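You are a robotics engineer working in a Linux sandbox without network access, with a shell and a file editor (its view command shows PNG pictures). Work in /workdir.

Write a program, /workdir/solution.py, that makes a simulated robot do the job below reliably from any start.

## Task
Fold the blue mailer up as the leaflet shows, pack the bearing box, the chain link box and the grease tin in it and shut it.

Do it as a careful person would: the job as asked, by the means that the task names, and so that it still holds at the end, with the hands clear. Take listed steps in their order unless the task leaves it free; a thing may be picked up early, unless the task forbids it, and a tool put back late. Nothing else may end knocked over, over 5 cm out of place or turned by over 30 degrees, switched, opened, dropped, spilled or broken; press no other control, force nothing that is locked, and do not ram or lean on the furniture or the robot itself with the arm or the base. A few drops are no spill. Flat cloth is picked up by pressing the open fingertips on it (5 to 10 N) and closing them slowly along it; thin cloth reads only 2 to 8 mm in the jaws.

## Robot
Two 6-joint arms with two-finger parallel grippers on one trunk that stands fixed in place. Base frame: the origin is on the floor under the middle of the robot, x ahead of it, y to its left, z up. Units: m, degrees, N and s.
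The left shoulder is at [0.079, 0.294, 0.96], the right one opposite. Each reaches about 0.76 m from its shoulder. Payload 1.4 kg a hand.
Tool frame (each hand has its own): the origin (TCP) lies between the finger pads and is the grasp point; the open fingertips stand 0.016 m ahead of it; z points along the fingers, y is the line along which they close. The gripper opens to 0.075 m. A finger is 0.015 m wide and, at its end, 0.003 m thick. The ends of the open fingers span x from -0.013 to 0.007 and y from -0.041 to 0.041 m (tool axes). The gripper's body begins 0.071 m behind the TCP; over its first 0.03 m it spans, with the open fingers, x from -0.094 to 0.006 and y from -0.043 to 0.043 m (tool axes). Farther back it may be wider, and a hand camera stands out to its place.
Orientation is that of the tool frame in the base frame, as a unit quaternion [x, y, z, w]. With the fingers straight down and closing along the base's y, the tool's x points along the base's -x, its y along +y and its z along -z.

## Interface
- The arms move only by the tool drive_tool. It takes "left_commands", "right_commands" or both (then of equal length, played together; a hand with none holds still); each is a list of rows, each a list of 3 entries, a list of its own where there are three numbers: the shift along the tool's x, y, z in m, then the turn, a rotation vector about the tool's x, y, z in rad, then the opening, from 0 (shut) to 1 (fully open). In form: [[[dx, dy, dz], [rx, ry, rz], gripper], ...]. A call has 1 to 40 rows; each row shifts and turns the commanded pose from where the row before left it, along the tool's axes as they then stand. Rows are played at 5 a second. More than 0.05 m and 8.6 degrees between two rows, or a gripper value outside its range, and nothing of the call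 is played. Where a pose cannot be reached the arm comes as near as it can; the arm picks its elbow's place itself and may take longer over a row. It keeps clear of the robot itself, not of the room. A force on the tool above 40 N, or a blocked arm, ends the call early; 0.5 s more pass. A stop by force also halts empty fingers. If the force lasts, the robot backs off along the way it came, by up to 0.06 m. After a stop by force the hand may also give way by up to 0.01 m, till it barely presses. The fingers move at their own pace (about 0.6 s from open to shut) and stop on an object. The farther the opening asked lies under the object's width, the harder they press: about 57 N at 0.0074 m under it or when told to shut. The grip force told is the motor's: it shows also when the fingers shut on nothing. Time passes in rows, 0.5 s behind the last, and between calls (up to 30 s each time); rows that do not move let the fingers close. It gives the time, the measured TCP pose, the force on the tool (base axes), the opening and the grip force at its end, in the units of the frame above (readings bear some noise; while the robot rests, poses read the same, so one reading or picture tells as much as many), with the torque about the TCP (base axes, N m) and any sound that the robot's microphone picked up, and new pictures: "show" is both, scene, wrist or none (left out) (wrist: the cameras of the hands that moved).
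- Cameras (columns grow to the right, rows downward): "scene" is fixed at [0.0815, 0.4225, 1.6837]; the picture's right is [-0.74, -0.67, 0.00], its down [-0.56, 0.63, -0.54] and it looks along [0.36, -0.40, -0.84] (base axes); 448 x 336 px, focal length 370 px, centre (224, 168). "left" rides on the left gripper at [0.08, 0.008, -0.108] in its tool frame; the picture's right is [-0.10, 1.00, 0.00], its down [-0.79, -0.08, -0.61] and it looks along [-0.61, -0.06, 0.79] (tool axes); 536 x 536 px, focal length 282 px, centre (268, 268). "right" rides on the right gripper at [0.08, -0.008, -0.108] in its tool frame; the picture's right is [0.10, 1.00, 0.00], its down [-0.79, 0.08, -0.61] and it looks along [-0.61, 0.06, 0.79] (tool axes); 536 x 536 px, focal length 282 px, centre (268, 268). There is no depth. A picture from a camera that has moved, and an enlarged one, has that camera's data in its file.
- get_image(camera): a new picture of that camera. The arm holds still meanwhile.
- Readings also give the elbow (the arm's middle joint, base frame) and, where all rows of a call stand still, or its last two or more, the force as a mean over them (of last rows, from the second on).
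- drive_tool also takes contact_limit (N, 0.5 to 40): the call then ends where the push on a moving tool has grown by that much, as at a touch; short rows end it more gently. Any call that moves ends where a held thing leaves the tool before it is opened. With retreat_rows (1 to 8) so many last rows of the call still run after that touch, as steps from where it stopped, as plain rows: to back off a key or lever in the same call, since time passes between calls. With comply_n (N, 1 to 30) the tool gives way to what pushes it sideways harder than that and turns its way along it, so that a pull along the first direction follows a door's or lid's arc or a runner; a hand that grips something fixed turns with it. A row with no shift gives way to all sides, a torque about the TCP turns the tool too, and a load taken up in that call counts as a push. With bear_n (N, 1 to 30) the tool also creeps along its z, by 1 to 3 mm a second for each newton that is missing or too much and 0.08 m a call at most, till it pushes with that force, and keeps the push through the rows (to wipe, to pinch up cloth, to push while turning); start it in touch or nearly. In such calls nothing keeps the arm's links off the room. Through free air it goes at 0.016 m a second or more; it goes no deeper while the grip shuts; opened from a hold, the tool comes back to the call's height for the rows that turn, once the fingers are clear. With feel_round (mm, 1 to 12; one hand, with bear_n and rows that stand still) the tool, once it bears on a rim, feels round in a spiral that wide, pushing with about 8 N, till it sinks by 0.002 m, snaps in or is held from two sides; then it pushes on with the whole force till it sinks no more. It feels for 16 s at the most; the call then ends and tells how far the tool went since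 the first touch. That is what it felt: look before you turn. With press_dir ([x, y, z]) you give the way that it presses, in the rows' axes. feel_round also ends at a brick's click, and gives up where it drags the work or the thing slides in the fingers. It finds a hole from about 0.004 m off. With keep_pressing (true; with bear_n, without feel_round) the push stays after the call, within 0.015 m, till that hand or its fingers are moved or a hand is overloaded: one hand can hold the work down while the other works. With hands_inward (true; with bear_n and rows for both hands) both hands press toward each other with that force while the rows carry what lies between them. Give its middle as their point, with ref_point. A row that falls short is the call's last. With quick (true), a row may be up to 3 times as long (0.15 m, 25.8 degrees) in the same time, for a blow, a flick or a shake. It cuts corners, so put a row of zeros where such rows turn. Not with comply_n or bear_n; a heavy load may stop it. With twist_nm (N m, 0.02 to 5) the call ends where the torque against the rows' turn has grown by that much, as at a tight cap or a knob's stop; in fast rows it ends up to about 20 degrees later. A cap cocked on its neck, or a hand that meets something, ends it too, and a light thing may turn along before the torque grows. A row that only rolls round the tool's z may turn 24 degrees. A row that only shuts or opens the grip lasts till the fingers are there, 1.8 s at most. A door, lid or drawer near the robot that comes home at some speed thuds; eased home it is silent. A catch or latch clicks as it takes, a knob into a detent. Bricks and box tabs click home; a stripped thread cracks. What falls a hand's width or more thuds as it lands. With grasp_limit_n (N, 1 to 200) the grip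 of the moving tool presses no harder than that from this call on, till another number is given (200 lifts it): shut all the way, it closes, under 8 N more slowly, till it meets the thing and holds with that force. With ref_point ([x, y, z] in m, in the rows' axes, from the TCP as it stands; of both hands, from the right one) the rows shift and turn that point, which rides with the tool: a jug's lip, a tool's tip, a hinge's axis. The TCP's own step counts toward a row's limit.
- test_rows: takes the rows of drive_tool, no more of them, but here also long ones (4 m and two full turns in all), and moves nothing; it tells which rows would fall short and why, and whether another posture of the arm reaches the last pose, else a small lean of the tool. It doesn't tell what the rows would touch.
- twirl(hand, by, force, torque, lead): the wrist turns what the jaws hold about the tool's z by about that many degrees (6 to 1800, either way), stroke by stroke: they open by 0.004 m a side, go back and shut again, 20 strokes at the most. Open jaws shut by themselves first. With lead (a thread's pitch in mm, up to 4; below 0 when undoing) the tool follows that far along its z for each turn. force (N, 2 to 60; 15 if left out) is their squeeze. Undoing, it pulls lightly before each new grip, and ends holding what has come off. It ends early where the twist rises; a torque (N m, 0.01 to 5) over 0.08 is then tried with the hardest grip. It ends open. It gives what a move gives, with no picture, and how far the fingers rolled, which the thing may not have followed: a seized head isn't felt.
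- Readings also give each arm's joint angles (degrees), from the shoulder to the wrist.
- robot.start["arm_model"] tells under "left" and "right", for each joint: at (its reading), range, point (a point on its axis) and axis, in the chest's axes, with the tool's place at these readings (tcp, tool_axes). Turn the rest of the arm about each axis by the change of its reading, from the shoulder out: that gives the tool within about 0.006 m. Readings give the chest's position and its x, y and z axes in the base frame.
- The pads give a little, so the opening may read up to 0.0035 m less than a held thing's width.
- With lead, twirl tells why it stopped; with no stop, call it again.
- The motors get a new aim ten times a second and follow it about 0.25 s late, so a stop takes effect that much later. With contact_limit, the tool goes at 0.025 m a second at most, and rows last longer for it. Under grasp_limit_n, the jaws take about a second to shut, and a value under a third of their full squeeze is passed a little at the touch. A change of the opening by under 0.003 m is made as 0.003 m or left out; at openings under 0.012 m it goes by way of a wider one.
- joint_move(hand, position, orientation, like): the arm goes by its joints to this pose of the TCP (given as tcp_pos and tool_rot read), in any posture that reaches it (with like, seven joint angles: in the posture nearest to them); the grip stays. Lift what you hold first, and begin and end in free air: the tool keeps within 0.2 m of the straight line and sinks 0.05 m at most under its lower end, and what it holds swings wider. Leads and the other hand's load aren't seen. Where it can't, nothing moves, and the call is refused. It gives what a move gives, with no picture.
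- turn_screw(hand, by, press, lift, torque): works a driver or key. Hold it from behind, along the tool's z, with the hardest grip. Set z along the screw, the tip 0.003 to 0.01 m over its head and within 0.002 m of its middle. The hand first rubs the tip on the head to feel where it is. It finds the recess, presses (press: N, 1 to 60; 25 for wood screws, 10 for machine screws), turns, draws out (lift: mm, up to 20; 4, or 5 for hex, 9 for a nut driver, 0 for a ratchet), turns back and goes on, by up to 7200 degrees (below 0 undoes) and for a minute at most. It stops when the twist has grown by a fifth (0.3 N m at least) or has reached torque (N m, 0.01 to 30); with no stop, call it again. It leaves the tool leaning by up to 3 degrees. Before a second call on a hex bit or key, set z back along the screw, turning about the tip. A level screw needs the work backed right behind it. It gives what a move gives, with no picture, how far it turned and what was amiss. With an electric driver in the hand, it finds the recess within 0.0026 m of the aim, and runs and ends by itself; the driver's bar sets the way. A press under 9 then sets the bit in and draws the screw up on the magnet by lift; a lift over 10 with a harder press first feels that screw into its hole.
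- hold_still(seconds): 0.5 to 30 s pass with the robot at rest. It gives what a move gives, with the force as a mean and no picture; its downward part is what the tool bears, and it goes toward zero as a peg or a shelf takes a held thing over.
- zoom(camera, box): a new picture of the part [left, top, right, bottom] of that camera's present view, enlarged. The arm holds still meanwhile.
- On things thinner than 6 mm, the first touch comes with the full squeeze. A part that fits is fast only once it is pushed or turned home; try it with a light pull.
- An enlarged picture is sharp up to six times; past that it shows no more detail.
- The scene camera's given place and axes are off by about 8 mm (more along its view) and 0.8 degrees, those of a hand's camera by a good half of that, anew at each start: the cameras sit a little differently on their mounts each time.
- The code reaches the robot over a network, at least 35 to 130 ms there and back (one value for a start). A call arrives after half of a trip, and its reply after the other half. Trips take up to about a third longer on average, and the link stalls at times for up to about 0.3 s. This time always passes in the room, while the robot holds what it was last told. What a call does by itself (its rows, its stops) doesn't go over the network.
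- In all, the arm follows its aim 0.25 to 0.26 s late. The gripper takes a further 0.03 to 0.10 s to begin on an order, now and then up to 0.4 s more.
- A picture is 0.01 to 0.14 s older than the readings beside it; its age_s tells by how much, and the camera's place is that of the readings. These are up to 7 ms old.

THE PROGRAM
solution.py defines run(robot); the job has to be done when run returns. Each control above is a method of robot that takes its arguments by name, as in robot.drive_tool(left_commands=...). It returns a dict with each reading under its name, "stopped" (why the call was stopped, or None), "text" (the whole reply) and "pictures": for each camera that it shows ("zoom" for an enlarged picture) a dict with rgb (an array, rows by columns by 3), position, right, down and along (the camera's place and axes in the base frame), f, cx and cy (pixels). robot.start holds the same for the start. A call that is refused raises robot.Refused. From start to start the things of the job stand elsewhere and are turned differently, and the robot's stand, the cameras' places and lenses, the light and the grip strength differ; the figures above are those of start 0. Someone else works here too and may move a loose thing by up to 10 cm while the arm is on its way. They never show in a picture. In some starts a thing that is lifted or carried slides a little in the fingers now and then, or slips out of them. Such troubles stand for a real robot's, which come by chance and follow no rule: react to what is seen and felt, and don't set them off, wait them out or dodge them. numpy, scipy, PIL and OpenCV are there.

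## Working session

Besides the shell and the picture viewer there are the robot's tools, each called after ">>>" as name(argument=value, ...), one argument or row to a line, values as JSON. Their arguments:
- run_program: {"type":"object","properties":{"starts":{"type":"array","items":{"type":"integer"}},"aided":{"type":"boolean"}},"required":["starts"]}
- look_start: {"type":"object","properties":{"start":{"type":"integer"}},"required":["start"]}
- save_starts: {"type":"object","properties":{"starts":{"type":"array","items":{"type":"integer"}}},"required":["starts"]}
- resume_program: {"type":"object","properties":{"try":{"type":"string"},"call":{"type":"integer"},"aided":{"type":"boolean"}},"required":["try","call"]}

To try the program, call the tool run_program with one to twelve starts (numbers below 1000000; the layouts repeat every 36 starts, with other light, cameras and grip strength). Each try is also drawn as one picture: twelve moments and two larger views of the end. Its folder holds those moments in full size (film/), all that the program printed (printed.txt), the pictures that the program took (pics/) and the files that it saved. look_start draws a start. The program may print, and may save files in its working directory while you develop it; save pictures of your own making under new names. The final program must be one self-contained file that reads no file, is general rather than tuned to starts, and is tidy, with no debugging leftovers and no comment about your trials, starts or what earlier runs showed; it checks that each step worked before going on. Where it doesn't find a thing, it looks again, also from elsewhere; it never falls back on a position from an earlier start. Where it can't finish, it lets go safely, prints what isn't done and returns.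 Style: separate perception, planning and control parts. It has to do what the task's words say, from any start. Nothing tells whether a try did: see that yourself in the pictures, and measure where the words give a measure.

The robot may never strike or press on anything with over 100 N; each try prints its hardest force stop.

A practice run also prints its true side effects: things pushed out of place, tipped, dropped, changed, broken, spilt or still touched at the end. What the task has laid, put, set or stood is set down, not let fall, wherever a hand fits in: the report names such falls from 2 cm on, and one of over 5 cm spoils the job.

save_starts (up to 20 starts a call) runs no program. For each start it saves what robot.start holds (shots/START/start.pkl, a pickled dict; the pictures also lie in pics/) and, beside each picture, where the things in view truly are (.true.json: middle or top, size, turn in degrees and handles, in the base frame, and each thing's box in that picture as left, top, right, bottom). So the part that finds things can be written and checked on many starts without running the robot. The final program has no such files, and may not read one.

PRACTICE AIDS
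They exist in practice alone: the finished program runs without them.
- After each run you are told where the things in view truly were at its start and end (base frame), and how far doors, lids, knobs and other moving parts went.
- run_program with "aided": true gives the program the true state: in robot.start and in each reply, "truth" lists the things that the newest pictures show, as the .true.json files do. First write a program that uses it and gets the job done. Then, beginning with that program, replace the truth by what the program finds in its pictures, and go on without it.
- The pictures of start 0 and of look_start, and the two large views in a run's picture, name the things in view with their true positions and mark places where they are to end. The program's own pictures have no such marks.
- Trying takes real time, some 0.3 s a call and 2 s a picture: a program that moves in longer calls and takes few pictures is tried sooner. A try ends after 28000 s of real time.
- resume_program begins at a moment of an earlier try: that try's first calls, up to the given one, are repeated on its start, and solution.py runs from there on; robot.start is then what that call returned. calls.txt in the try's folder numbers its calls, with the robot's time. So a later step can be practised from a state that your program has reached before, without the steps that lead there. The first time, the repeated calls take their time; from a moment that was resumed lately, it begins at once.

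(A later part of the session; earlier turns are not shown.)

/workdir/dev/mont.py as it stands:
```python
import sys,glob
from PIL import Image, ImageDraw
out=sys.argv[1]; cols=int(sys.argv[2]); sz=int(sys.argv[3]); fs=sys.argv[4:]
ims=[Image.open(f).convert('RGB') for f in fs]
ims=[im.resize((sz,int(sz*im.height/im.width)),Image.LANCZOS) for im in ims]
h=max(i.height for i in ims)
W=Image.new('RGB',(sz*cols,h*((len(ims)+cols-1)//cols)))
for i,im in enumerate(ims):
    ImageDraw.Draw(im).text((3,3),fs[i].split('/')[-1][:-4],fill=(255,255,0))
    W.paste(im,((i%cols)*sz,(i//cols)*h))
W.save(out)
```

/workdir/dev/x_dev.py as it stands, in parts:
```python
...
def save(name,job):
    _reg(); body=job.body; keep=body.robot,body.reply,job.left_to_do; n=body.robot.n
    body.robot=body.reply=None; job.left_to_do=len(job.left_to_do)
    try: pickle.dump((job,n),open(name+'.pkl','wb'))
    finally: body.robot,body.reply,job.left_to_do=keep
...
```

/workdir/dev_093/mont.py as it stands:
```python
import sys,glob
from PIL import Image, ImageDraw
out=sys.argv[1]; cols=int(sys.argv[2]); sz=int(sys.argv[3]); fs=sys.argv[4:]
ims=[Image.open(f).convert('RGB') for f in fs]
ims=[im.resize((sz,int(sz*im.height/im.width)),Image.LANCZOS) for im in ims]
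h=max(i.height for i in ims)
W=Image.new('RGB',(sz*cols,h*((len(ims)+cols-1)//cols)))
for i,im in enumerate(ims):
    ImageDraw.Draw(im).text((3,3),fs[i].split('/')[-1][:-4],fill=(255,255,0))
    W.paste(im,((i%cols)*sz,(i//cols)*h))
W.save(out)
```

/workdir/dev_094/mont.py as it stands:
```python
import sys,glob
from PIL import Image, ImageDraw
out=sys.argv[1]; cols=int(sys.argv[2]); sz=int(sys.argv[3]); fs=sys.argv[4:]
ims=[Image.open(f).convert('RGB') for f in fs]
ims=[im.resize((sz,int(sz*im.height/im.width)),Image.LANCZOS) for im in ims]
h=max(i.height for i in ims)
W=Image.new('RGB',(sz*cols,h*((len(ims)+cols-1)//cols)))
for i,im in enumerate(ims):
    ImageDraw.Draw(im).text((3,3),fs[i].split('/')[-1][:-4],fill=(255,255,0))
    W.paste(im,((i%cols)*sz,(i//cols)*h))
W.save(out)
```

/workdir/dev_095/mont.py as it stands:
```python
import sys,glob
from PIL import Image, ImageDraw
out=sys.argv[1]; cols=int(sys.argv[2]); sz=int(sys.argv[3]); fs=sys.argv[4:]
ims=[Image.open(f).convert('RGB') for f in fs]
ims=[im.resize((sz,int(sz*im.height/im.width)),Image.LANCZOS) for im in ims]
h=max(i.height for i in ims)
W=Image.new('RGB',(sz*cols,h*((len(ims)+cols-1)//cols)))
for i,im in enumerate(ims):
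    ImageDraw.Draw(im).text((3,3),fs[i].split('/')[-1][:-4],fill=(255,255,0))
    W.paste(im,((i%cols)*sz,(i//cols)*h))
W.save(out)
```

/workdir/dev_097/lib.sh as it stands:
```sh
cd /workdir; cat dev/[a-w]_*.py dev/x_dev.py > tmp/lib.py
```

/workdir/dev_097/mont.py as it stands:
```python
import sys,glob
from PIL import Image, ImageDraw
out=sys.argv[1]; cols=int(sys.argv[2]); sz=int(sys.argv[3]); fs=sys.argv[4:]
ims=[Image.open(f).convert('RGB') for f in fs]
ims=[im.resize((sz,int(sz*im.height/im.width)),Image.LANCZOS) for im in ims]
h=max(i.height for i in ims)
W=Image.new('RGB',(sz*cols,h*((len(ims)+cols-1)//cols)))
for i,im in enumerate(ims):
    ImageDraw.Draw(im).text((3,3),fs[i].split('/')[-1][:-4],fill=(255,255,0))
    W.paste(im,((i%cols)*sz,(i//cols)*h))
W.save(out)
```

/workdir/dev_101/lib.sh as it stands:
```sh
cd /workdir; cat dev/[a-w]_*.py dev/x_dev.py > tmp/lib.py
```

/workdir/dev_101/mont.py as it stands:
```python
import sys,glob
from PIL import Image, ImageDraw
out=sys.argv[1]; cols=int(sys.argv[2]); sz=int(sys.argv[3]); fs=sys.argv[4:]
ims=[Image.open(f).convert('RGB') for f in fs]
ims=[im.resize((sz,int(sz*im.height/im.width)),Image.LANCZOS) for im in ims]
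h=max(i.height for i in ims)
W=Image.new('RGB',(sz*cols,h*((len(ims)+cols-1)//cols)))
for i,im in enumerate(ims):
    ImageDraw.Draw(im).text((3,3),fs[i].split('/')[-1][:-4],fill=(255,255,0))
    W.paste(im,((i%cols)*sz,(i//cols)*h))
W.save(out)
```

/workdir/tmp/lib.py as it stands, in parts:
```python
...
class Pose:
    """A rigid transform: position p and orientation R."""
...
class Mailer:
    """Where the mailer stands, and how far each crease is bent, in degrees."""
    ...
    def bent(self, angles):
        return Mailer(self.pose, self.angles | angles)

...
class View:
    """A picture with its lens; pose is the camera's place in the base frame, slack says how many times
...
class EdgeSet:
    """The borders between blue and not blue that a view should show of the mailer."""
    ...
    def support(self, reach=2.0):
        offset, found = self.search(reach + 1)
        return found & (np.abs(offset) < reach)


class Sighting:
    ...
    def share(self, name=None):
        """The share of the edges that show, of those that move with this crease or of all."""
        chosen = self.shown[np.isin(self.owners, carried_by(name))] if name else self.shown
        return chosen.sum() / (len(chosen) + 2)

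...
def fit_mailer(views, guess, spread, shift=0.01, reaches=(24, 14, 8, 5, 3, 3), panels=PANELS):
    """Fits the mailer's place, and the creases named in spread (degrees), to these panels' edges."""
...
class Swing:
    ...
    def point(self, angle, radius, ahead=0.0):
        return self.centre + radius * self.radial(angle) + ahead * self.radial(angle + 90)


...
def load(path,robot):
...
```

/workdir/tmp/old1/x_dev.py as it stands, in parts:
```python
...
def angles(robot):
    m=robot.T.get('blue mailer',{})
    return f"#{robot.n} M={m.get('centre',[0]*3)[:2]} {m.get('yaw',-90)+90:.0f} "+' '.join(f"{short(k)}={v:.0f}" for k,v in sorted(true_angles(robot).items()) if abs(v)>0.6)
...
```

>>> resume_program(
  try="101_start101",
  call=471,
  aided=true,
)

```text
start 101: the program ran to its end; ended at 1317 s after 42 calls; force stops 0; side effects: spares mailer front is still touched; picture: runs/102_start101/film.png
truly, at the start (base frame, m): blue mailer middle [0.475, 0.181, 0.741], turned -86.0 degrees; bearing box middle [0.357, -0.168, 0.752], turned 92.0 degrees; blue mailer inside top [0.479, 0.181, 0.743], turned -86.0 degrees; chain link box middle [0.431, -0.171, 0.752], turned 85.0 degrees; grease tin middle [0.503, -0.173, 0.753], turned 88.0 degrees; blue mailer right front ear middle [0.396, 0.061, 0.741], turned to -0.0 degrees (shut 90.0, open 0.0); blue mailer front wall middle [0.388, 0.175, 0.741], turned to 0.0 degrees (shut 90.0, open 0.0); blue mailer left front ear middle [0.382, 0.29, 0.741], turned to -0.0 degrees (shut 90.0, open 0.0); blue mailer right outer wall middle [0.483, 0.056, 0.741], turned to -0.0 degrees (shut 90.0, open 0.0); blue mailer right wall top middle [0.485, 0.021, 0.741], turned to 0.0 degrees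 (shut 90.0, open 0.0); blue mailer right inner wall middle [0.488, -0.013, 0.741], turned to 0.0 degrees (shut 90.0, open 0.0); spares tray middle [0.431, -0.171, 0.745], turned 88.0 degrees; blue mailer left outer wall middle [0.467, 0.306, 0.741], turned to -0.0 degrees (shut 90.0, open 0.0); blue mailer left wall top middle [0.465, 0.34, 0.741], turned to 0.0 degrees (shut 90.0, open 0.0); blue mailer right back ear middle [0.569, 0.072, 0.741], turned to 0.0 degrees (shut 90.0, open 0.0); blue mailer back wall middle [0.563, 0.187, 0.741], turned to -0.0 degrees (shut 90.0, open 0.0)
truly, at the end (base frame, m): blue mailer middle [0.382, 0.12, 0.742], turned -85.0 degrees; bearing box middle [0.379, 0.164, 0.752], turned 87.0 degrees; chain link box middle [0.378, 0.116, 0.752], turned 6.0 degrees; grease tin middle [0.387, 0.068, 0.752], turned 114.0 degrees; blue mailer front wall middle [0.325, 0.114, 0.773], turned to 88.8 degrees (shut 90.0, open 0.0); blue mailer left inner wall middle [0.374, 0.206, 0.775], turned to 97.9 degrees (shut 90.0, open 0.0); blue mailer left wall top middle [0.373, 0.209, 0.806], turned to 81.3 degrees (shut 90.0, open 0.0); blue mailer left outer wall middle [0.373, 0.213, 0.774], turned to 89.6 degrees (shut 90.0, open 0.0); blue mailer right lid wing middle [0.427, 0.025, 0.86], turned to 44.0 degrees (shut 90.0, open 0.0); blue mailer right wall top middle [0.39, 0.03, 0.805], turned to 84.7 degrees (shut 90.0, open 0.0); blue mailer back wall middle [0.437, 0.125, 0.774], turned to 91.1 degrees (shut 90.0, open 0.0); blue mailer right outer wall middle [0.39, 0.027, 0.774], turned to 89.6 degrees (shut 90.0, open 0.0); blue mailer left lid wing middle [0.424, 0.229, 0.861], turned to -0.3 degrees (shut 90.0, open 0.0);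 blue mailer right inner wall middle [0.39, 0.034, 0.775], turned to 94.6 degrees (shut 90.0, open 0.0); blue mailer lid middle [0.434, 0.124, 0.86], turned to 1.3 degrees (shut 90.0, open 0.0); blue mailer right front ear middle [0.358, 0.027, 0.772], turned to 89.5 degrees (shut 90.0, open 0.0)
truly, parts that move: blue mailer right front ear turns from 90 (shut) to 0 (open) degrees: -0 at the start, -36.5 to 169.1 on the way, 89.5 at the end; blue mailer front wall turns from 90 (shut) to 0 (open) degrees: 0 at the start, 0 to 151.7 on the way, 88.8 at the end; blue mailer left front ear turns from 90 (shut) to 0 (open) degrees: -0 at the start, -39.5 to 166.7 on the way, 89.5 at the end; blue mailer right outer wall turns from 90 (shut) to 0 (open) degrees: -0 at the start, -3.7 to 90.5 on the way, 89.6 at the end; blue mailer right wall top turns from 90 (shut) to 0 (open) degrees: 0 at the start, -0.6 to 98.9 on the way, 84.7 at the end; blue mailer right inner wall turns from 90 (shut) to 0 (open) degrees: 0 at the start, -0.3 to 109.6 on the way, 94.6 at the end; blue mailer left outer wall turns from 90 (shut) to 0 (open) degrees: -0 at the start, -0 to 90.4 on the way, 89.6 at the end; blue mailer left wall top turns from 90 (shut) to 0 (open) degrees: 0 at the start, -0.1 to 99.5 on the way, 81.3 at the end
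```

```bash
cd /workdir; cat runs/102_start101/log.txt | sed 's/bearing box.*//; s/chain link.*//; s/grease tin.*//' | cut -c1-200 | tail -24; ls runs/102_start101/pics | grep png | tail -24 | tr '\n' ' '
```

```text
      #477 M=[0.377, 0.114, 0.742] 1 t0 
  see#479 [0.392 0.113] 1 s0.75/155 
plan R push wing_right 0.012 0.041 168 0.028 0.004 z[ 0.1 0.8 -0.6] z[ 0.5 0.5 -0.7] m16 
plan L clasp front 0.05 -35 1 m16 
  see#481 [0.392 0.113] 2 s0.84/112 
  see#486 [0.391 0.116] 2 s0.96/188 
R first [[-0.58, -0.8, 0.14], [-0.41, 0.44, 0.8], [-0.7, 0.4, -0.59]] last [[-0.1, -0.88, 0.47], [-0.81, 0.35, 0.47], [-0.58, -0.33, -0.74]]
     > 489 approach 2 [0] err [1 0 2] F [-2 -1  0] err [ 1  0 -2] F [-2  3 18] | T 0.0 -0.5 89.4
      #490 wingR=12
     > 492 work 2 [12] err [-7  0 -3] F [4 0 0] err [ 1  0 -2] F [-2  2 16] | T 11.6 -0.5 89.4
      #493 wingR=20 M=[0.378, 0.114, 0.743] 2 t2
     > 495 work 4 [36] err [-1 -2 -1] F [ 6 -1 -1] err [ 1  0 -2] F [-3  3 16] | T 20.5 -0.5 89.4
      #496 wingR=42
     > 498 work 6 [60] err [ 3 -1  2] F [ 4 -2  0] err [ 0  0 -2] F [-2  3 16] | T 41.9 -0.5 89.4
      #499 wingR=76
     > 501 work 8 [84] err [ 3 -2  1] F [ 1 -3 -1] err [ 0 -1 -2] F [-2  4 16] | T 76.0 -0.5 89.4
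      #502 wingR=85 M=[0.384, 0.118, 0.744] 6 t3 
     > 504 work 10 [108] err [ 13 -14   2] F [-2 -9  2] err [ 2 -1 -2] F [-1  3 14] | T 85.4 -0.5 89.4
      #505 wingR=77 M=[0.388, 0.122, 0.744] 9 t1 
     > 507 work 12 [132] err [ 29 -30   7] F [  0 -13   1] err [ 3  1 -1] F [-1  4 17] | T 77.2 -0.5 89.4
      #508 wingR=63 M=[0.393, 0.128, 0.748] 13 t4 
     > 510 work 99 [168] err [ 37 -31  21] F [  0 -13   4] err [4 5 0] F [ 0  5 21] | T 63.3 -0.5 89.4
      #511 wingR=44 M=[0.382, 0.12, 0.742] 5 t0 
     > 513 leave 99 [] err [-1  0  2] F [3 2 0] err [ 1  2 -3] F [ 0  1 14] | T 44.0 -0.5 91.1
529_left.png 532_right.png 536_left.png 537_right.png 539_left.png 545_right.png 547_right.png 548_zoom.png 550_right.png 551_zoom.png 553_right.png 554_zoom.png 556_right.png 557_zoom.png 559_right.png 560_zoom.png 562_right.png 563_zoom.png 565_right.png 566_zoom.png 568_right.png 569_zoom.png 571_right.png 572_zoom.png 
```

```bash
cd /workdir; P=runs/102_start101/pics; python3 dev/mont.py tmp/m.png 4 400 $P/547_right.png $P/553_right.png $P/559_right.png $P/565_right.png $P/548_zoom.png $P/554_zoom.png $P/560_zoom.png $P/566_zoom.png
```

```text
(no output)
```

View /workdir/tmp/m.png

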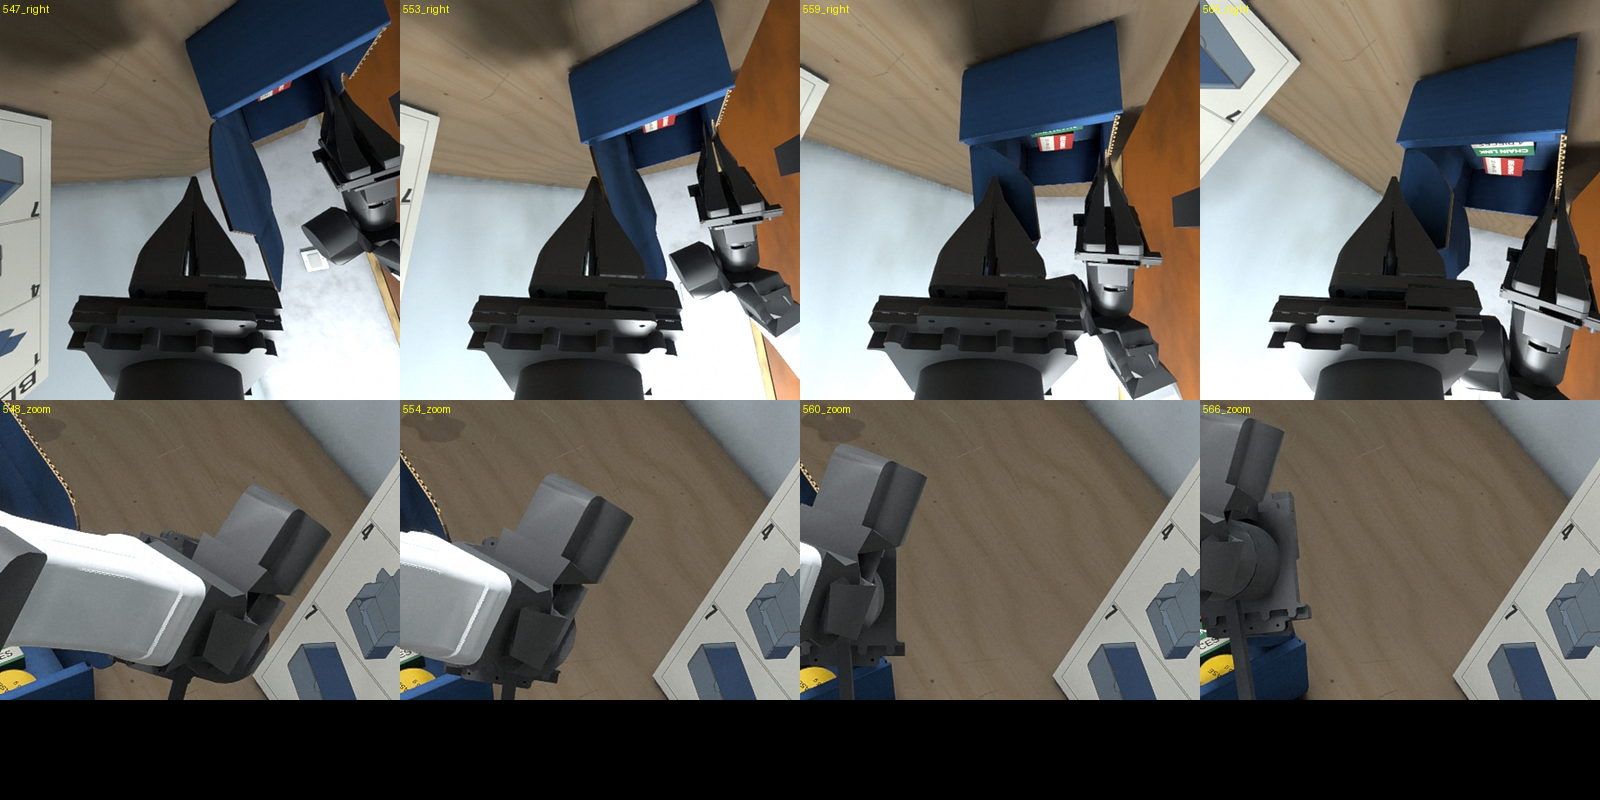

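```bash
cd /workdir; python3 - <<'E'
from PIL import Image, ImageDraw
P='runs/102_start101/pics/'
out=Image.new('RGB',(1600,1000))
for i,n in enumerate((550,553,556,559,562,565,568,571)):
    im=Image.open(P+f'{n}_right.png').crop((190,100,420,388)).resize((400,500),Image.LANCZOS).point(lambda v:int(255*(v/255)**0.6))
    ImageDraw.Draw(im).text((4,4),str(n),fill=(255,0,0)); out.paste(im,(400*(i%4),500*(i//4)))
out.save('tmp/m.png')
E
```

```text
(no output)
```

View /workdir/tmp/m.png

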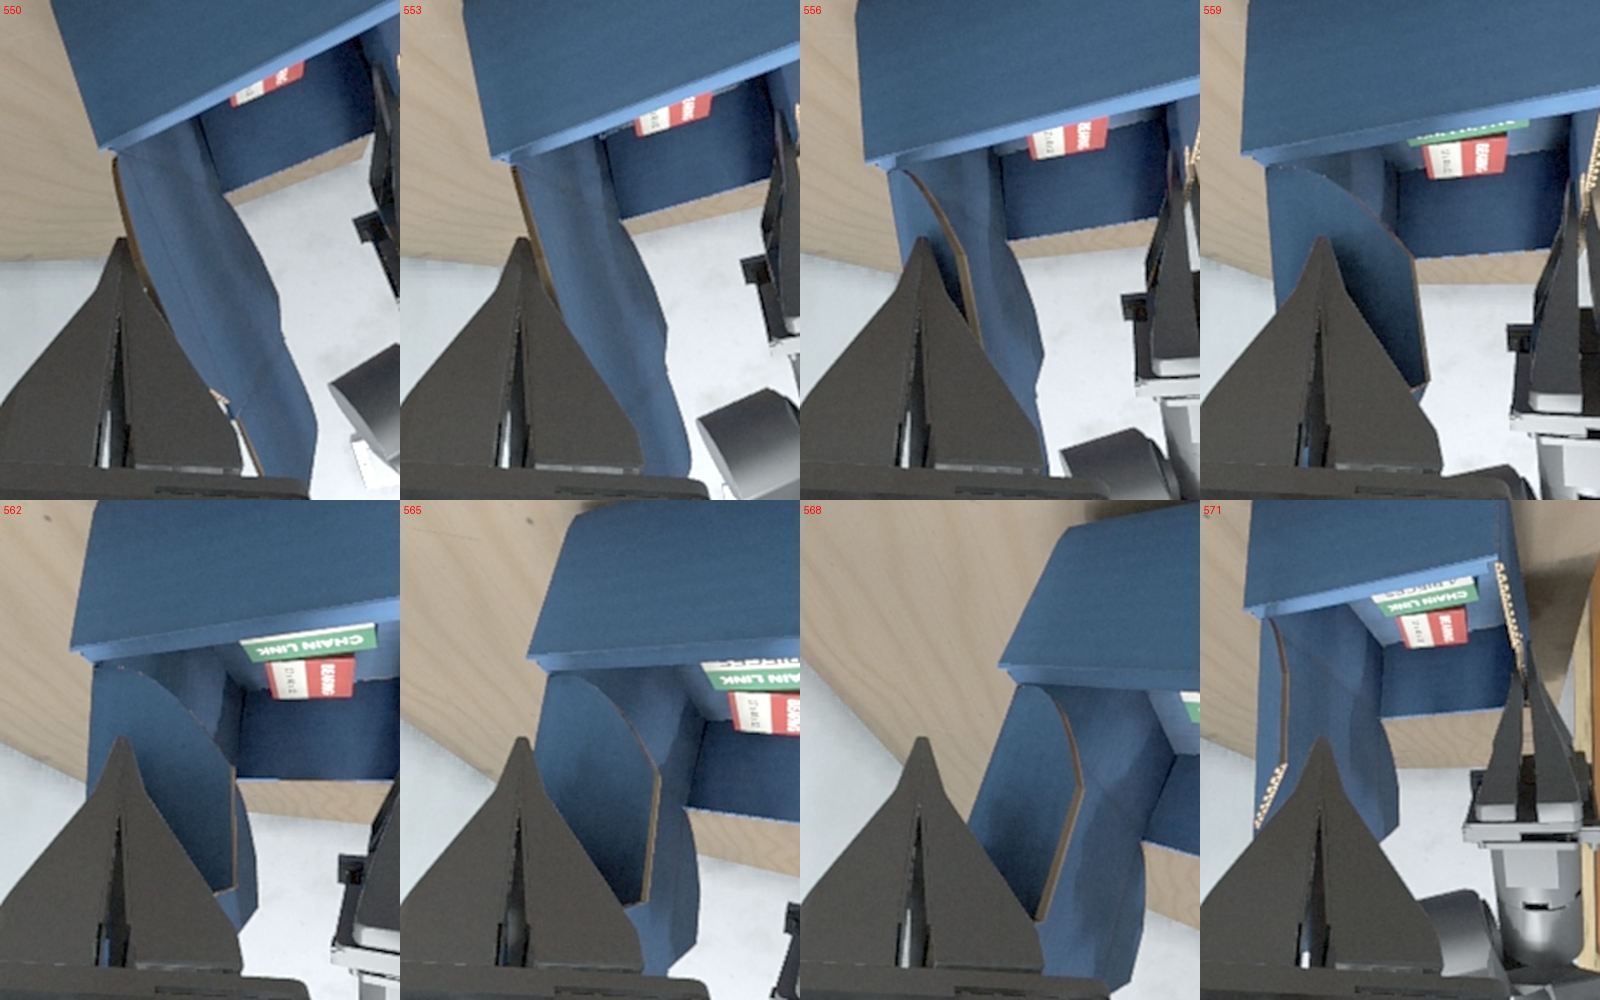

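```bash
cd /workdir; awk '/STAGE s14/{f=1} f' runs/101_start101/log.txt | sed 's/bearing box.*//; s/chain link.*//; s/grease tin.*//' | cut -c1-170 | tail -42; sed -n '/^class Sighting/,/^def search_mailer/p' dev/d_see.py | head -150
```

```text
      #553 lid=18 tuck=84
     > tuck_i work [29, 76] err [10 -2  8] F [4 1 4] | T 18 84 85 43 91
      #554 lid=24 topR=92 tuck=111 wingR=38
     > tuck_i work [52, 95] err [23  6 24] F [2 2 4] | T 24 111 86 38 91
      #555 lid=28 topR=95 tuck=136 wingL=88 wingR=32
     > tuck_i work [54, 119] err [26  4 20] F [1 0 5] | T 28 136 88 32 91
      #556 lid=39 tuck=147 wingR=15
     > tuck_i insert [74, 110] err [33 -6 20] F [0 2 7] | T 39 147 89 15 91
      #557 innerR=85 lid=89 tuck=90 M=[0.366, 0.117, 0.741] -23 t0
     > shut_s work [91, 90] err [ 5 -9 -4] F [-1 -2 15] | T 89 90 89 15 91
      #558 lid=73 tuck=102 wingR=-16
     > shut_s leave [91, 90] err [ 1 -4 -3] F [-1 -2 -2] | T 73 102 89 -16 91
  see#560 [0.377 0.119] -24 s0.86/412 lid=87(73) tuck=98(102) wingL=83(89) wingR=114(-16) ['lid', 'tuck']
  see#560 [0.377 0.118] -24 s0.60/383 lid=2(73) tuck=47(102) wingL=83(89) wingR=114(-16) ['lid', 'tuck', 'floor']
  see#560 [0.377 0.117] -23 s0.70/249 lid=72 tuck=51(102) wingL=84(89) wingR=114(-16) ['tuck']
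  see#560 [0.377 0.119] -24 s0.85/435 lid=94(73) tuck=179(102) wingL=83(89) wingR=114(-16) ['tuck']
  see#562 [0.377 0.119] -24 s0.84/650 lid=89(73) tuck=100 wingL=83(89) wingR=114(-16) ['tuck']
  see#562 [0.377 0.119] -24 s0.60/607 lid=-20(73) tuck=39(102) wingL=83(89) wingR=114(-16) ['lid', 'tuck']
  see#562 [0.377 0.118] -24 s0.67/474 lid=73 tuck=93(102) wingL=84(89) wingR=113(-16) ['tuck']
  see#562 [0.377 0.118] -24 s0.83/649 lid=72 tuck=106(102) wingL=84(89) wingR=114(-16) 
  see#562 [0.377 0.119] -24 s0.83/628 lid=85(73) tuck=101 wingL=83(89) wingR=114(-16) 
  see#564 [0.377 0.119] -24 s0.83/734 lid=91(72) tuck=96(102) wingL=83(89) wingR=114(-14) ['tuck']
  see#564 [0.377 0.119] -24 s0.55/828 lid=10(72) tuck=53(102) wingL=84(89) wingR=114(-14) ['lid', 'tuck']
  see#564 [0.378 0.119] -24 s0.72/578 lid=73 tuck=94(102) wingL=84(89) wingR=114(-14) ['tuck']
  see#564 [0.377 0.119] -23 s0.85/768 lid=73 tuck=105(102) wingL=84(89) wingR=114(-14) 
  see#564 [0.377 0.119] -23 s0.85/769 lid=73 tuck=105(102) wingL=84(89) wingR=114(-14) 
plan R shut -0.01 40 -1 m20 
  see#567 [0.381 0.117] -23 s0.77/182 wingL=84(89) wingR=114(-14) 
      #570 lid=90 tuck=89
     > shut_s work [89, 90] err [-4 -8 -6] F [-2 -1 14] | T 90 89 89 -14 90
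      #571 lid=78 tuck=99 wingR=-19
     > shut_s leave [89, 90] err [ 0 -3 -3] F [ 0  0 -2] | T 78 99 89 -19 90
  see#573 [0.377 0.116] -24 s0.87/440 lid=91(78) tuck=90(99) wingL=84(89) wingR=114(-19) ['tuck']
  see#573 [0.378 0.116] -24 s0.86/425 lid=87(78) tuck=104(99) wingL=84(89) wingR=114(-19) ['tuck']
  see#575 [0.379 0.117] -23 s0.83/547 lid=91(78) tuck=90(99) wingL=84(89) wingR=114(-19) ['lid', 'tuck']
  see#575 [0.379 0.117] -23 s0.85/612 lid=86(78) tuck=103(99) wingL=84(89) wingR=114(-19) ['tuck']
  see#575 [0.379 0.117] -23 s0.84/597 lid=89(78) tuck=90(99) wingL=84(89) wingR=114(-19) ['tuck']
  see#577 [0.379 0.116] -23 s0.82/730 lid=90(78) tuck=90(99) wingL=84(89) wingR=114(-19) 
  see#577 [0.379 0.116] -23 s0.82/738 lid=90(78) tuck=103(99) wingL=84(89) wingR=114(-19) ['tuck']
  see#577 [0.379 0.116] -23 s0.82/740 lid=89(78) tuck=90(99) wingL=84(89) wingR=114(-19) 
  see#577 [0.379 0.116] -23 s0.82/676 lid=86(78) tuck=105(99) wingL=84(89) wingR=114(-19) 
END #580 t1672
class Sighting:
    """A fit of the mailer to some views: its merit, the share of its edges that show, and
    how unsure, in degrees, each fitted crease and, in m, its place still are."""

    def __init__(self, mailer, edge_sets, doubt, shift):
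        self.mailer, self.doubt, self.shift = mailer, doubt, shift
        self.owners = np.concatenate([edges.owners for edges in edge_sets])
        self.shown = np.concatenate([edges.support() for edges in edge_sets])
        self.merit = self.shown.sum() - 0.5 * np.sum(~self.shown)

    def share(self, name=None):
        """The share of the edges that show, of those that move with this crease or of all."""
        chosen = self.shown[np.isin(self.owners, carried_by(name))] if name else self.shown
        return chosen.sum() / (len(chosen) + 2)

    def is_lost(self):
        return len(self.shown) > 80 and self.share() < 0.3

    def unsure(self, spread):
        """Those of the creases in spread, and the floor, that the pictures leave in doubt."""
        names = [name for name, doubt in self.doubt.items()
                 if spread[name] > 3 and (doubt > 2.5 or self.share(name) < 0.5)]
        return names + ["floor"] * bool(self.share() < 0.55 or self.shift > 0.002)


def pixel_rates(mailer, names, owners, points, slope):
    """How edge points move in the picture as the mailer shifts and turns and these creases bend."""
    rates = [slope[:, 0], slope[:, 1], np.cross(points - mailer.pose.p, slope)[:, 2]]
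    for name in names:
        hinges = [mailer.crease(panel) for panel in PANELS if crease_of(panel) == name]
        rates.append(np.isin(owners, carried_by(name)) * sum(np.cross(points - hinge, slope) @ axis for hinge, axis in hinges))
    return np.transpose(rates)


def fit_mailer(views, guess, spread, shift=0.01, reaches=(24, 14, 8, 5, 3, 3), panels=PANELS):
    """Fits the mailer's place, and the creases named in spread (degrees), to these panels' edges."""
    names = list(spread)
    first = 3 + len(names)
    firmness = 1 / np.r_[shift, shift, 8 * shift, np.radians(list(spread.values())),
                         np.kron([view.slack for view in views], [0.0006] * 3 + [np.radians(0.2)] * 3)] ** 2
    change = np.zeros(len(firmness))

    def state():
        pose = Pose(guess.pose.p + [*change[:2], 0], exp_rot(change[2] * EZ) @ guess.pose.R)
        bends = {name: guess.angles[name] + np.degrees(d) for name, d in zip(names, change[3:])}
        fitted = Mailer(pose, guess.angles | bends)
        cameras = [Pose(view.pose.p + d[:3], exp_rot(d[3:]) @ view.pose.R)
                   for view, d in zip(views, change[first:].reshape(-1, 6))]
        return fitted, [EdgeSet(view, camera, fitted, panels) for view, camera in zip(views, cameras)]

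    for reach in reaches:
        mailer, edge_sets = state()
        rows, misses = [], []
        for k, edges in enumerate(edge_sets):
            offset, found = edges.search(reach)
            points, slope = edges.points[found], edges.slope[found]
            block = np.zeros((len(points), len(change)))
            block[:, :first] = pixel_rates(mailer, names, edges.owners[found], points, slope)
            block[:, first + 6 * k:first + 6 * k + 6] = -np.c_[slope, np.cross(points - edges.view.pose.p, slope)]
            rows.append(block)
            misses.append(offset[found])
        rows, misses = np.vstack(rows), np.concatenate(misses)
        step, scale = np.zeros(len(change)), max(0.7, reach / 5)
        for k in range(7):
            weight = 1 / (1 + ((misses - rows @ step) / (scale * max(1, 4 - k))) ** 2) / (2 * scale) ** 2
            info = rows.T @ (rows * weight[:, None]) + np.diag(firmness)
            step = np.linalg.solve(info, rows.T @ (weight * misses) - firmness * change)
        change += step
    sigma = np.sqrt(np.diag(np.linalg.inv(info)))
    return Sighting(*state(), dict(zip(names, np.degrees(sigma[3:]))), max(*sigma[:2], sigma[2] / 8))


def scan_crease(views, mailer, name, spread):
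    """The mailer with this crease at the angle, near the present one, at which its edges show best."""
    def merit(bent):
        total = -0.7 * ((bent.angles[name] - mailer.angles[name]) / spread) ** 2
        for view in views:
            offset, found = EdgeSet(view, view.pose, bent).search(6)
            total += np.sum(found / (1 + (offset / 3) ** 2) - 0.3)
        return total

    pace = 2.0 if len(carried_by(name)) > 1 else 4.0
    angles = mailer.angles[name] + np.arange(-2.5 * spread, 2.5 * spread + 1, pace)
    return max((mailer.bent({name: angle}) for angle in angles), key=merit)


def track_mailer(views, guess, spread, shift=0.01):
    """Finds the mailer near a guess; the creases with a wide spread are searched one by one."""
    loose = [name for name in CREASES if spread.get(name, 0) > 6]
    steady = [name for name in PANELS if not set(lineage(name)) & set(loose)]
    plain = fit_mailer(views, guess, spread, shift)
    if not loose:
        return plain
    mailer = fit_mailer(views, guess, {n: s for n, s in spread.items() if n in steady}, shift, panels=steady).mailer
    for name in loose:
        mailer = scan_crease(views, mailer, name, spread[name])
    return max(plain, fit_mailer(views, mailer, spread, shift, (8, 5, 3, 3)), key=lambda seen: seen.merit)


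def search_mailer(views, guess):
```

```bash
cd /workdir; sh dev/lib.sh; ls tmp/*.py | tr '\n' ' '; ls runs/101_start101/see5[67]*; sed -n '/^class View/,/^class Sighting/p' dev/d_see.py | grep -v '^$' | head -130
```

```text
tmp/all.py tmp/body.py tmp/body2.py tmp/body3.py tmp/body4.py tmp/cal.py tmp/cal2.py tmp/carry.py tmp/drags.py tmp/dry.py tmp/e1.py tmp/e2.py tmp/e20.py tmp/e21.py tmp/e22.py tmp/e23.py tmp/e24.py tmp/e3.py tmp/e4.py tmp/e5.py tmp/e6.py tmp/e7.py tmp/e8.py tmp/e_ulid_old.py tmp/ed.py tmp/edge.py tmp/edges.py tmp/errs.py tmp/ext.py tmp/fing.py tmp/geo.py tmp/h.py tmp/kp.py tmp/ld.py tmp/lib.py tmp/lib_bg.py tmp/p1.py tmp/p2.py tmp/p3.py tmp/pk.py tmp/pk2.py tmp/q1.py tmp/q2.py tmp/q3.py tmp/q4.py tmp/q5.py tmp/q6.py tmp/q7.py tmp/q8.py tmp/q9.py tmp/r1.py tmp/r2.py tmp/r3.py tmp/r4.py tmp/r5.py tmp/r6.py tmp/r7.py tmp/r8.py tmp/reach.py tmp/rect.py tmp/scan.py tmp/see.py tmp/shw.py tmp/sp.py tmp/sp2.py tmp/sp3.py tmp/t.py tmp/t2.py tmp/t3.py tmp/t4.py tmp/tab.py tmp/tips.py tmp/top.py tmp/tv.py tmp/w1.py tmp/w2.py runs/101_start101/see560.pkl
runs/101_start101/see562.pkl
runs/101_start101/see564.pkl
runs/101_start101/see567.pkl
runs/101_start101/see573.pkl
runs/101_start101/see575.pkl
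runs/101_start101/see577.pkl
class View:
    """A picture with its lens; pose is the camera's place in the base frame, slack says how many times
    less sure that is than for an arm that hangs free, and gains take out the picture's colour cast."""
    def __init__(self, picture, pose=None, blockers=NO_SPHERES, slack=1, gains=1.0):
        self.blockers, self.slack = blockers, slack
        self.rgb = np.asarray(picture["rgb"])
        self.f, self.centre = picture["f"], np.array([picture["cx"], picture["cy"]])
        self.size = np.array(self.rgb.shape[1::-1])
        self.pose = picture_pose(picture) if pose is None else pose
        self.balance(gains)
    def balance(self, gains):
        self.smooth = cv2.GaussianBlur((self.rgb * gains).astype("f4"), (0, 0), 0.7)
        r, g, b = np.moveaxis(self.smooth, -1, 0)
        self.blue = ((b - r > 0.21 * b + 4) & (b > g) & (b > 25)).astype("f4")
        self.chroma = b - r
    def card_gains(self, points):
        """The gains that give the card at these points its usual tint, or None if too little of it shows."""
        pixels = self.project(points[~self.hidden(points)])
        columns, rows = pixels[self.shows(pixels)].astype(int).T
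        colours = self.rgb[rows, columns].astype(float)
        colours = colours[colours[:, 2] > 1.08 * colours[:, 0] + 8]
        return CARD_TINT / np.median(colours / colours[:, 2:], 0) if len(colours) > 40 else None
    def taken_from(self, pose, blockers):
        """The same lens at another place, to work out what it would show."""
        view = copy(self)
        view.pose, view.blockers = pose, blockers
        return view
    def pixels(self, local):
        """Pixels of points given in the camera's frame."""
        return self.centre + self.f * local[..., :2] / np.maximum(local[..., 2:], 1e-3)
    def project(self, points):
        return self.pixels(self.pose.inverse() @ points)
    def shows(self, pixels, border=4):
        return np.all((pixels > border) & (pixels < self.size - border), -1)
    def rays(self, pixels):
        """Rays through these pixels, in the camera's frame, each one unit deep."""
        pixels = np.asarray(pixels, float)
        return np.concatenate([(pixels - self.centre) / self.f, np.ones(pixels.shape[:-1] + (1,))], -1)
    def hidden(self, points):
        """Whether one of the robot's arms stands before these points."""
        sight = points - self.pose.p
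        reach = np.linalg.norm(sight, axis=1)[:, None]
        centres = self.blockers[:, :3] - self.pose.p
        along = (sight / reach) @ centres.T
        aside = (centres ** 2).sum(1) - along ** 2
        return ((along > 0.03) & (along < reach) & (aside < (self.blockers[:, 3] + 0.004) ** 2)).any(1)
    def on_plane(self, pixels, height):
        """Where the rays through these pixels meet the level plane at this height."""
        rays = self.rays(pixels) @ self.pose.R.T
        return self.pose.p + rays * (height - self.pose.p[2]) / np.minimum(rays[..., 2:], -1e-3)
    def pixel_jacobian(self, local):
        """Change of the pixels for a shift of points in the camera's frame."""
        jac = np.zeros((len(local), 2, 3))
        jac[:, 0, 0] = jac[:, 1, 1] = self.f / local[:, 2]
        jac[:, :, 2] = -self.f * local[:, :2] / local[:, 2:] ** 2
        return jac
def sample(image, pixels):
    return map_coordinates(image, [pixels[..., 1] - 0.5, pixels[..., 0] - 0.5], order=1, mode="nearest")
def edge_normals(view, local, along, outward):
    """Unit normals in the picture of edges given in the camera's frame."""
    jac = view.pixel_jacobian(local)
    tangent = np.einsum("nij,nj->ni", jac, along)
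    normal = np.c_[tangent[:, 1], -tangent[:, 0]]
    normal /= np.linalg.norm(normal, axis=1)[:, None] + 1e-9
    return normal * np.sign(np.einsum("ni,nij,nj->n", normal, jac, outward))[:, None], jac
def find_rim(view, pixels, normal, reach):
    """Along each normal, the offset at which blue card gives way to the bench."""
    red, blue = view.smooth[..., 0], view.smooth[..., 2]
    step = 0.25 if reach < 5 else 0.5
    offsets = np.arange(-reach, reach + 0.01, step)
    n = normal[:, None]
    line = pixels[:, None] + offsets[:, None] * n
    if reach >= 5:
        score = sample(view.blue, line - 1.5 * n) - sample(view.blue, line + 1.5 * n)
        score *= sample(red, line + 5 * n) > sample(blue, line + 5 * n) * 0.95
        score *= 16 * (1 - 0.4 * np.abs(offsets) / reach)
    else:
        score = sample(blue, line - 0.6 * n) - sample(blue, line + 0.6 * n)
    rows, best = np.arange(len(pixels)), score.argmax(1)
    found = (score[rows, best] > 7) & (best > 0) & (best < len(offsets) - 1) & view.shows(pixels)
    offset = offsets[best]
    if reach < 5:
        k = np.clip(best, 1, len(offsets) - 2)
        a, b, c = score[rows, k - 1], score[rows, k], score[rows, k + 1]
        offset = offset + step * np.clip(0.5 * (a - c) / (a - 2 * b + c - 1e-9), -1, 1)
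        edge = pixels + offset[:, None] * normal
        found &= sample(view.blue, edge - 2.5 * normal) > 0.9
        found &= sample(red, edge + 2.5 * normal) > 0.85 * sample(blue, edge + 2.5 * normal)
    return offset, found
def fit_flat_blank(view, guess):
    """The camera's pose in the flat blank's frame and its information matrix, or None."""
    points, outward = FLAT_RIM
    camera = guess
    for reach in (40, 25, 14, 8, 5, 4, 2.5, 2.5):
        to_camera = camera.inverse()
        local = to_camera @ points
        normal, jac = edge_normals(view, local, np.cross(outward, EZ) @ camera.R, outward @ camera.R)
        offset, found = find_rim(view, view.pixels(local), normal, reach)
        found &= local[:, 2] > 0.03
        if found.sum() < 40:
            return None
        slope = -np.einsum("ni,nij->nj", normal, jac)[found] @ to_camera.R
        rows = np.c_[slope, np.cross(points[found] - camera.p, slope)]
        step, scale = np.zeros(6), max(0.4, reach / 6)
        for k in range(6):
            weight = 1 / (1 + ((offset[found] - rows @ step) / (scale * (4 if k < 2 else 1))) ** 2)
            info = rows.T @ (rows * weight[:, None])
            step = np.linalg.solve(info + np.diag([1e3] * 3 + [1e2] * 3), rows.T @ (weight * offset[found]))
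        camera = Pose(camera.p + step[:3], exp_rot(step[3:]) @ camera.R)
    close = np.abs(offset[found] - rows @ step) < 0.6
    if close.sum() < 60 or close.mean() < 0.75:
        return None
    return camera, info / 0.6 ** 2
def locate_flat_blank(views, height):
    """A rough pose of the flat blank from a search over the whole bench, or None."""
    cell = 0.005
    xs, ys = np.arange(-0.1, 1.1, cell), np.arange(-0.6, 0.9, cell)
    grid = np.stack(np.meshgrid(xs, ys, [height], indexing="ij"), -1)[:, :, 0]
    evidence = np.zeros(grid.shape[:2], "f4")
    for view in views:
        pixels = view.project(grid)
        seen = view.shows(pixels, 1)
        red, blue = view.smooth[..., 0], view.smooth[..., 2]
        evidence += seen * sample(np.clip((blue - red) / (0.12 * (blue + red) + 4), -1, 1), pixels)
    evidence = np.clip(evidence, -1, 1)
    half, best = 66, (0.0, None)
    for yaw in np.arange(-180, 180, 3.0):
        shape = np.zeros((2 * half + 1,) * 2, "u1")
        for panel in PANELS.values():
            corners = (panel.outline @ turn(EZ, yaw).T)[:, 1::-1] / cell + half
```

```bash
cd /workdir; sed -n '/^class EdgeSet/,/^class Sighting/p' dev/d_see.py | grep -v '^$'; cat tmp/ld.py | head -30; cat tmp/shw.py | head -30
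```

```text
class EdgeSet:
    """The borders between blue and not blue that a view should show of the mailer."""
    def __init__(self, view, camera, mailer, names=PANELS):
        owners = np.array([name for name in names for _ in EDGES[name][0]])
        points = np.vstack([mailer.panels[name] @ EDGES[name][0] for name in names])
        along = np.vstack([EDGES[name][1] @ mailer.panels[name].R.T for name in names])
        local = camera.inverse() @ points
        keep = (local[:, 2] > 0.04) & view.shows(view.pixels(local)) & ~view.hidden(points)
        owners, points, along, local = owners[keep], points[keep], along[keep], local[keep]
        pixels, jac = view.pixels(local), view.pixel_jacobian(local) @ camera.R.T
        tangent = np.einsum("nij,nj->ni", jac, along)
        length = np.linalg.norm(tangent, axis=1)
        normal = np.c_[tangent[:, 1], -tangent[:, 0]] / (length[:, None] + 1e-9)
        probes = np.vstack([pixels + k * normal for k in (0, -2.2, -0.5, 0.5, 2.2)])
        depth, blue = mailer.cast(camera.p, view.rays(probes) @ camera.R.T)
        depth, blue = depth.reshape(5, -1), blue.reshape(5, -1)
        keep = (depth[0] > local[:, 2] - 0.003) & (length * local[:, 2] > 0.25 * view.f)
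        keep &= (blue[1] == blue[2]) & (blue[2] != blue[3]) & (blue[3] == blue[4])
        self.view, self.owners, self.points, self.pixels = view, owners[keep], points[keep], pixels[keep]
        self.normal = normal[keep] * np.where(blue[1][keep], 1, -1)[:, None]
        self.slope = np.einsum("ni,nij->nj", self.normal, jac[keep])
    def search(self, reach):
        """Along each normal, the offset in pixels of the border that the picture shows."""
        offsets = np.arange(-reach - 1, reach + 1.01, 0.5)
        line = self.pixels[:, None] + offsets[:, None] * self.normal[:, None]
        chroma, blue = sample(self.view.chroma, line), sample(self.view.blue, line)
        drop = chroma[:, :-4] - chroma[:, 4:]
        drop *= (blue[:, :-4] > 0.5) & (chroma[:, 4:] < 0.62 * chroma[:, :-4])
        offsets = offsets[2:-2]
        score = np.sqrt(np.maximum(drop, 0)) * (1 - 0.45 * np.abs(offsets) / reach)
        rows, best = np.arange(len(line)), score.argmax(1)
        around = np.clip(best[:, None] + np.arange(-2, 3), 0, len(offsets) - 1)
        weight = np.maximum(chroma[:, 1:-3] - chroma[:, 3:-1], 0)[rows[:, None], around] ** 2 + 1e-6
        return (weight * offsets[around]).sum(1) / weight.sum(1), drop[rows, best] > 9
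    def support(self, reach=2.0):
        offset, found = self.search(reach + 1)
        return found & (np.abs(offset) < reach)
class Sighting:
from dry import *
job=dry(getjob('068_start0/p2')); job.spares={}
job.mailer=job.mailer.bent({'lid':48,'tuck':58,'wing_left':90,'wing_right':90})
for along in (0.015,0,-.02):
  for lean in (10,20,30):
    d=partial(tuck_stroke,*TUCK_IN,along,lean,-1); s=d(job.mailer); s.rate(job.arms['right'].model,spaces(job.mailer)); print('--',along,lean,round(s.merit))
    if s.merit<0: continue
    for a,t in ((0,26),(.02,32)):
        why(job,'left',partial(steady_stroke,1,a,0,t,-1,16,push=np.array([3,0,0])),s.swept(),thr=8)
import sys,pickle,numpy as np
from PIL import Image, ImageDraw
ims=[]
for f in sys.argv[2:]:
    d=pickle.load(open('/workdir/runs/'+f+'.pkl','rb'))
    for v in d[0]:
        im=Image.fromarray(v[0]['rgb']); ImageDraw.Draw(im).text((2,2),f,fill='yellow'); ims.append(im)
c=int(sys.argv[1]); W=Image.new('RGB',(536*c,536*((len(ims)+c-1)//c)))
for i,im in enumerate(ims): W.paste(im,(536*(i%c),536*(i//c)))
W.save('/workdir/tmp/m.png')
```

```bash
cd /workdir/tmp; cat > ov.py <<'E'
from lib import *
import pickle
from PIL import Image, ImageDraw
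TN={'front wall':'front','back wall':'back','lid':'lid','tuck flap':'tuck'}
for _s in ('left','right'):
    for _a,_b in (('front ear','ear_front'),('back ear','ear_back'),('outer wall','outer'),('wall top','top'),('inner wall','inner'),('lid wing','wing')): TN[_s+' '+_a]=_b+'_'+_s
def loadsee(f):
    V,p,R,A,T,G,spread=pickle.load(open('/workdir/runs/'+f+'.pkl','rb'))
    views=[View(v[0],Pose(v[1],v[2]),v[3],v[4]) for v in V]
    return views,Mailer(Pose(p,R),A),{TN.get(k,k):t['now'] for k,t in T.items() if 'now' in t},G and Mailer(Pose(G[0],G[1]),G[2]),spread
def overlay(view,M,label=''):
    im=Image.fromarray(view.rgb).point(lambda v:int(255*(v/255)**0.7)); d=ImageDraw.Draw(im); e=EdgeSet(view,view.pose,M)
    for (x,y),ok in zip(e.pixels,e.support()): d.ellipse((x-1,y-1,x+1,y+1),fill='lime' if ok else 'red')
    d.text((3,3),label,fill='yellow'); return im
def sheet(ims,c,w=400):
    W=Image.new('RGB',(w*c,w*((len(ims)+c-1)//c)))
    for i,im in enumerate(ims): W.paste(im.resize((w,w)),(w*(i%c),w*(i//c)))
    W.save('/workdir/tmp/m.png')
E
cat > o1.py <<'E'
from ov import *
views,M,T,G,spread=loadsee('101_start101/see577')
print(spread)
ims=[]
for a in ({'lid':90,'tuck':90},{'lid':78,'tuck':99},{'lid':78,'tuck':99,'wing_right':-19}):
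    s=fit_mailer(views,M.bent(a),{n:2 for n in spread},0.003,(5,3,3)); print(a,s.merit,s.share(),s.share('lid'),{n:round(s.mailer.angles[n]) for n in spread})
    ims+=[overlay(v,s.mailer,str(a)) for v in views]
sheet(ims[:4]+ims[8:],4)
E
python3 o1.py
```

```text
{'front': 2.5, 'back': 2.5, 'lid': 8, 'tuck': 5, 'wing_left': 2.5, 'wing_right': 2.5}
{'lid': 90, 'tuck': 90} 496.5 0.814868804664723 0.8275862068965517 {'front': 90, 'back': 92, 'lid': 90, 'tuck': 90, 'wing_left': 84, 'wing_right': 114}
{'lid': 78, 'tuck': 99} 503.0 0.8284023668639053 0.7453416149068323 {'front': 89, 'back': 91, 'lid': 77, 'tuck': 100, 'wing_left': 84, 'wing_right': 114}
{'lid': 78, 'tuck': 99, 'wing_right': -19} 579.5 0.8819345661450925 0.8258928571428571 {'front': 89, 'back': 91, 'lid': 78, 'tuck': 101, 'wing_left': 84, 'wing_right': -19}
```

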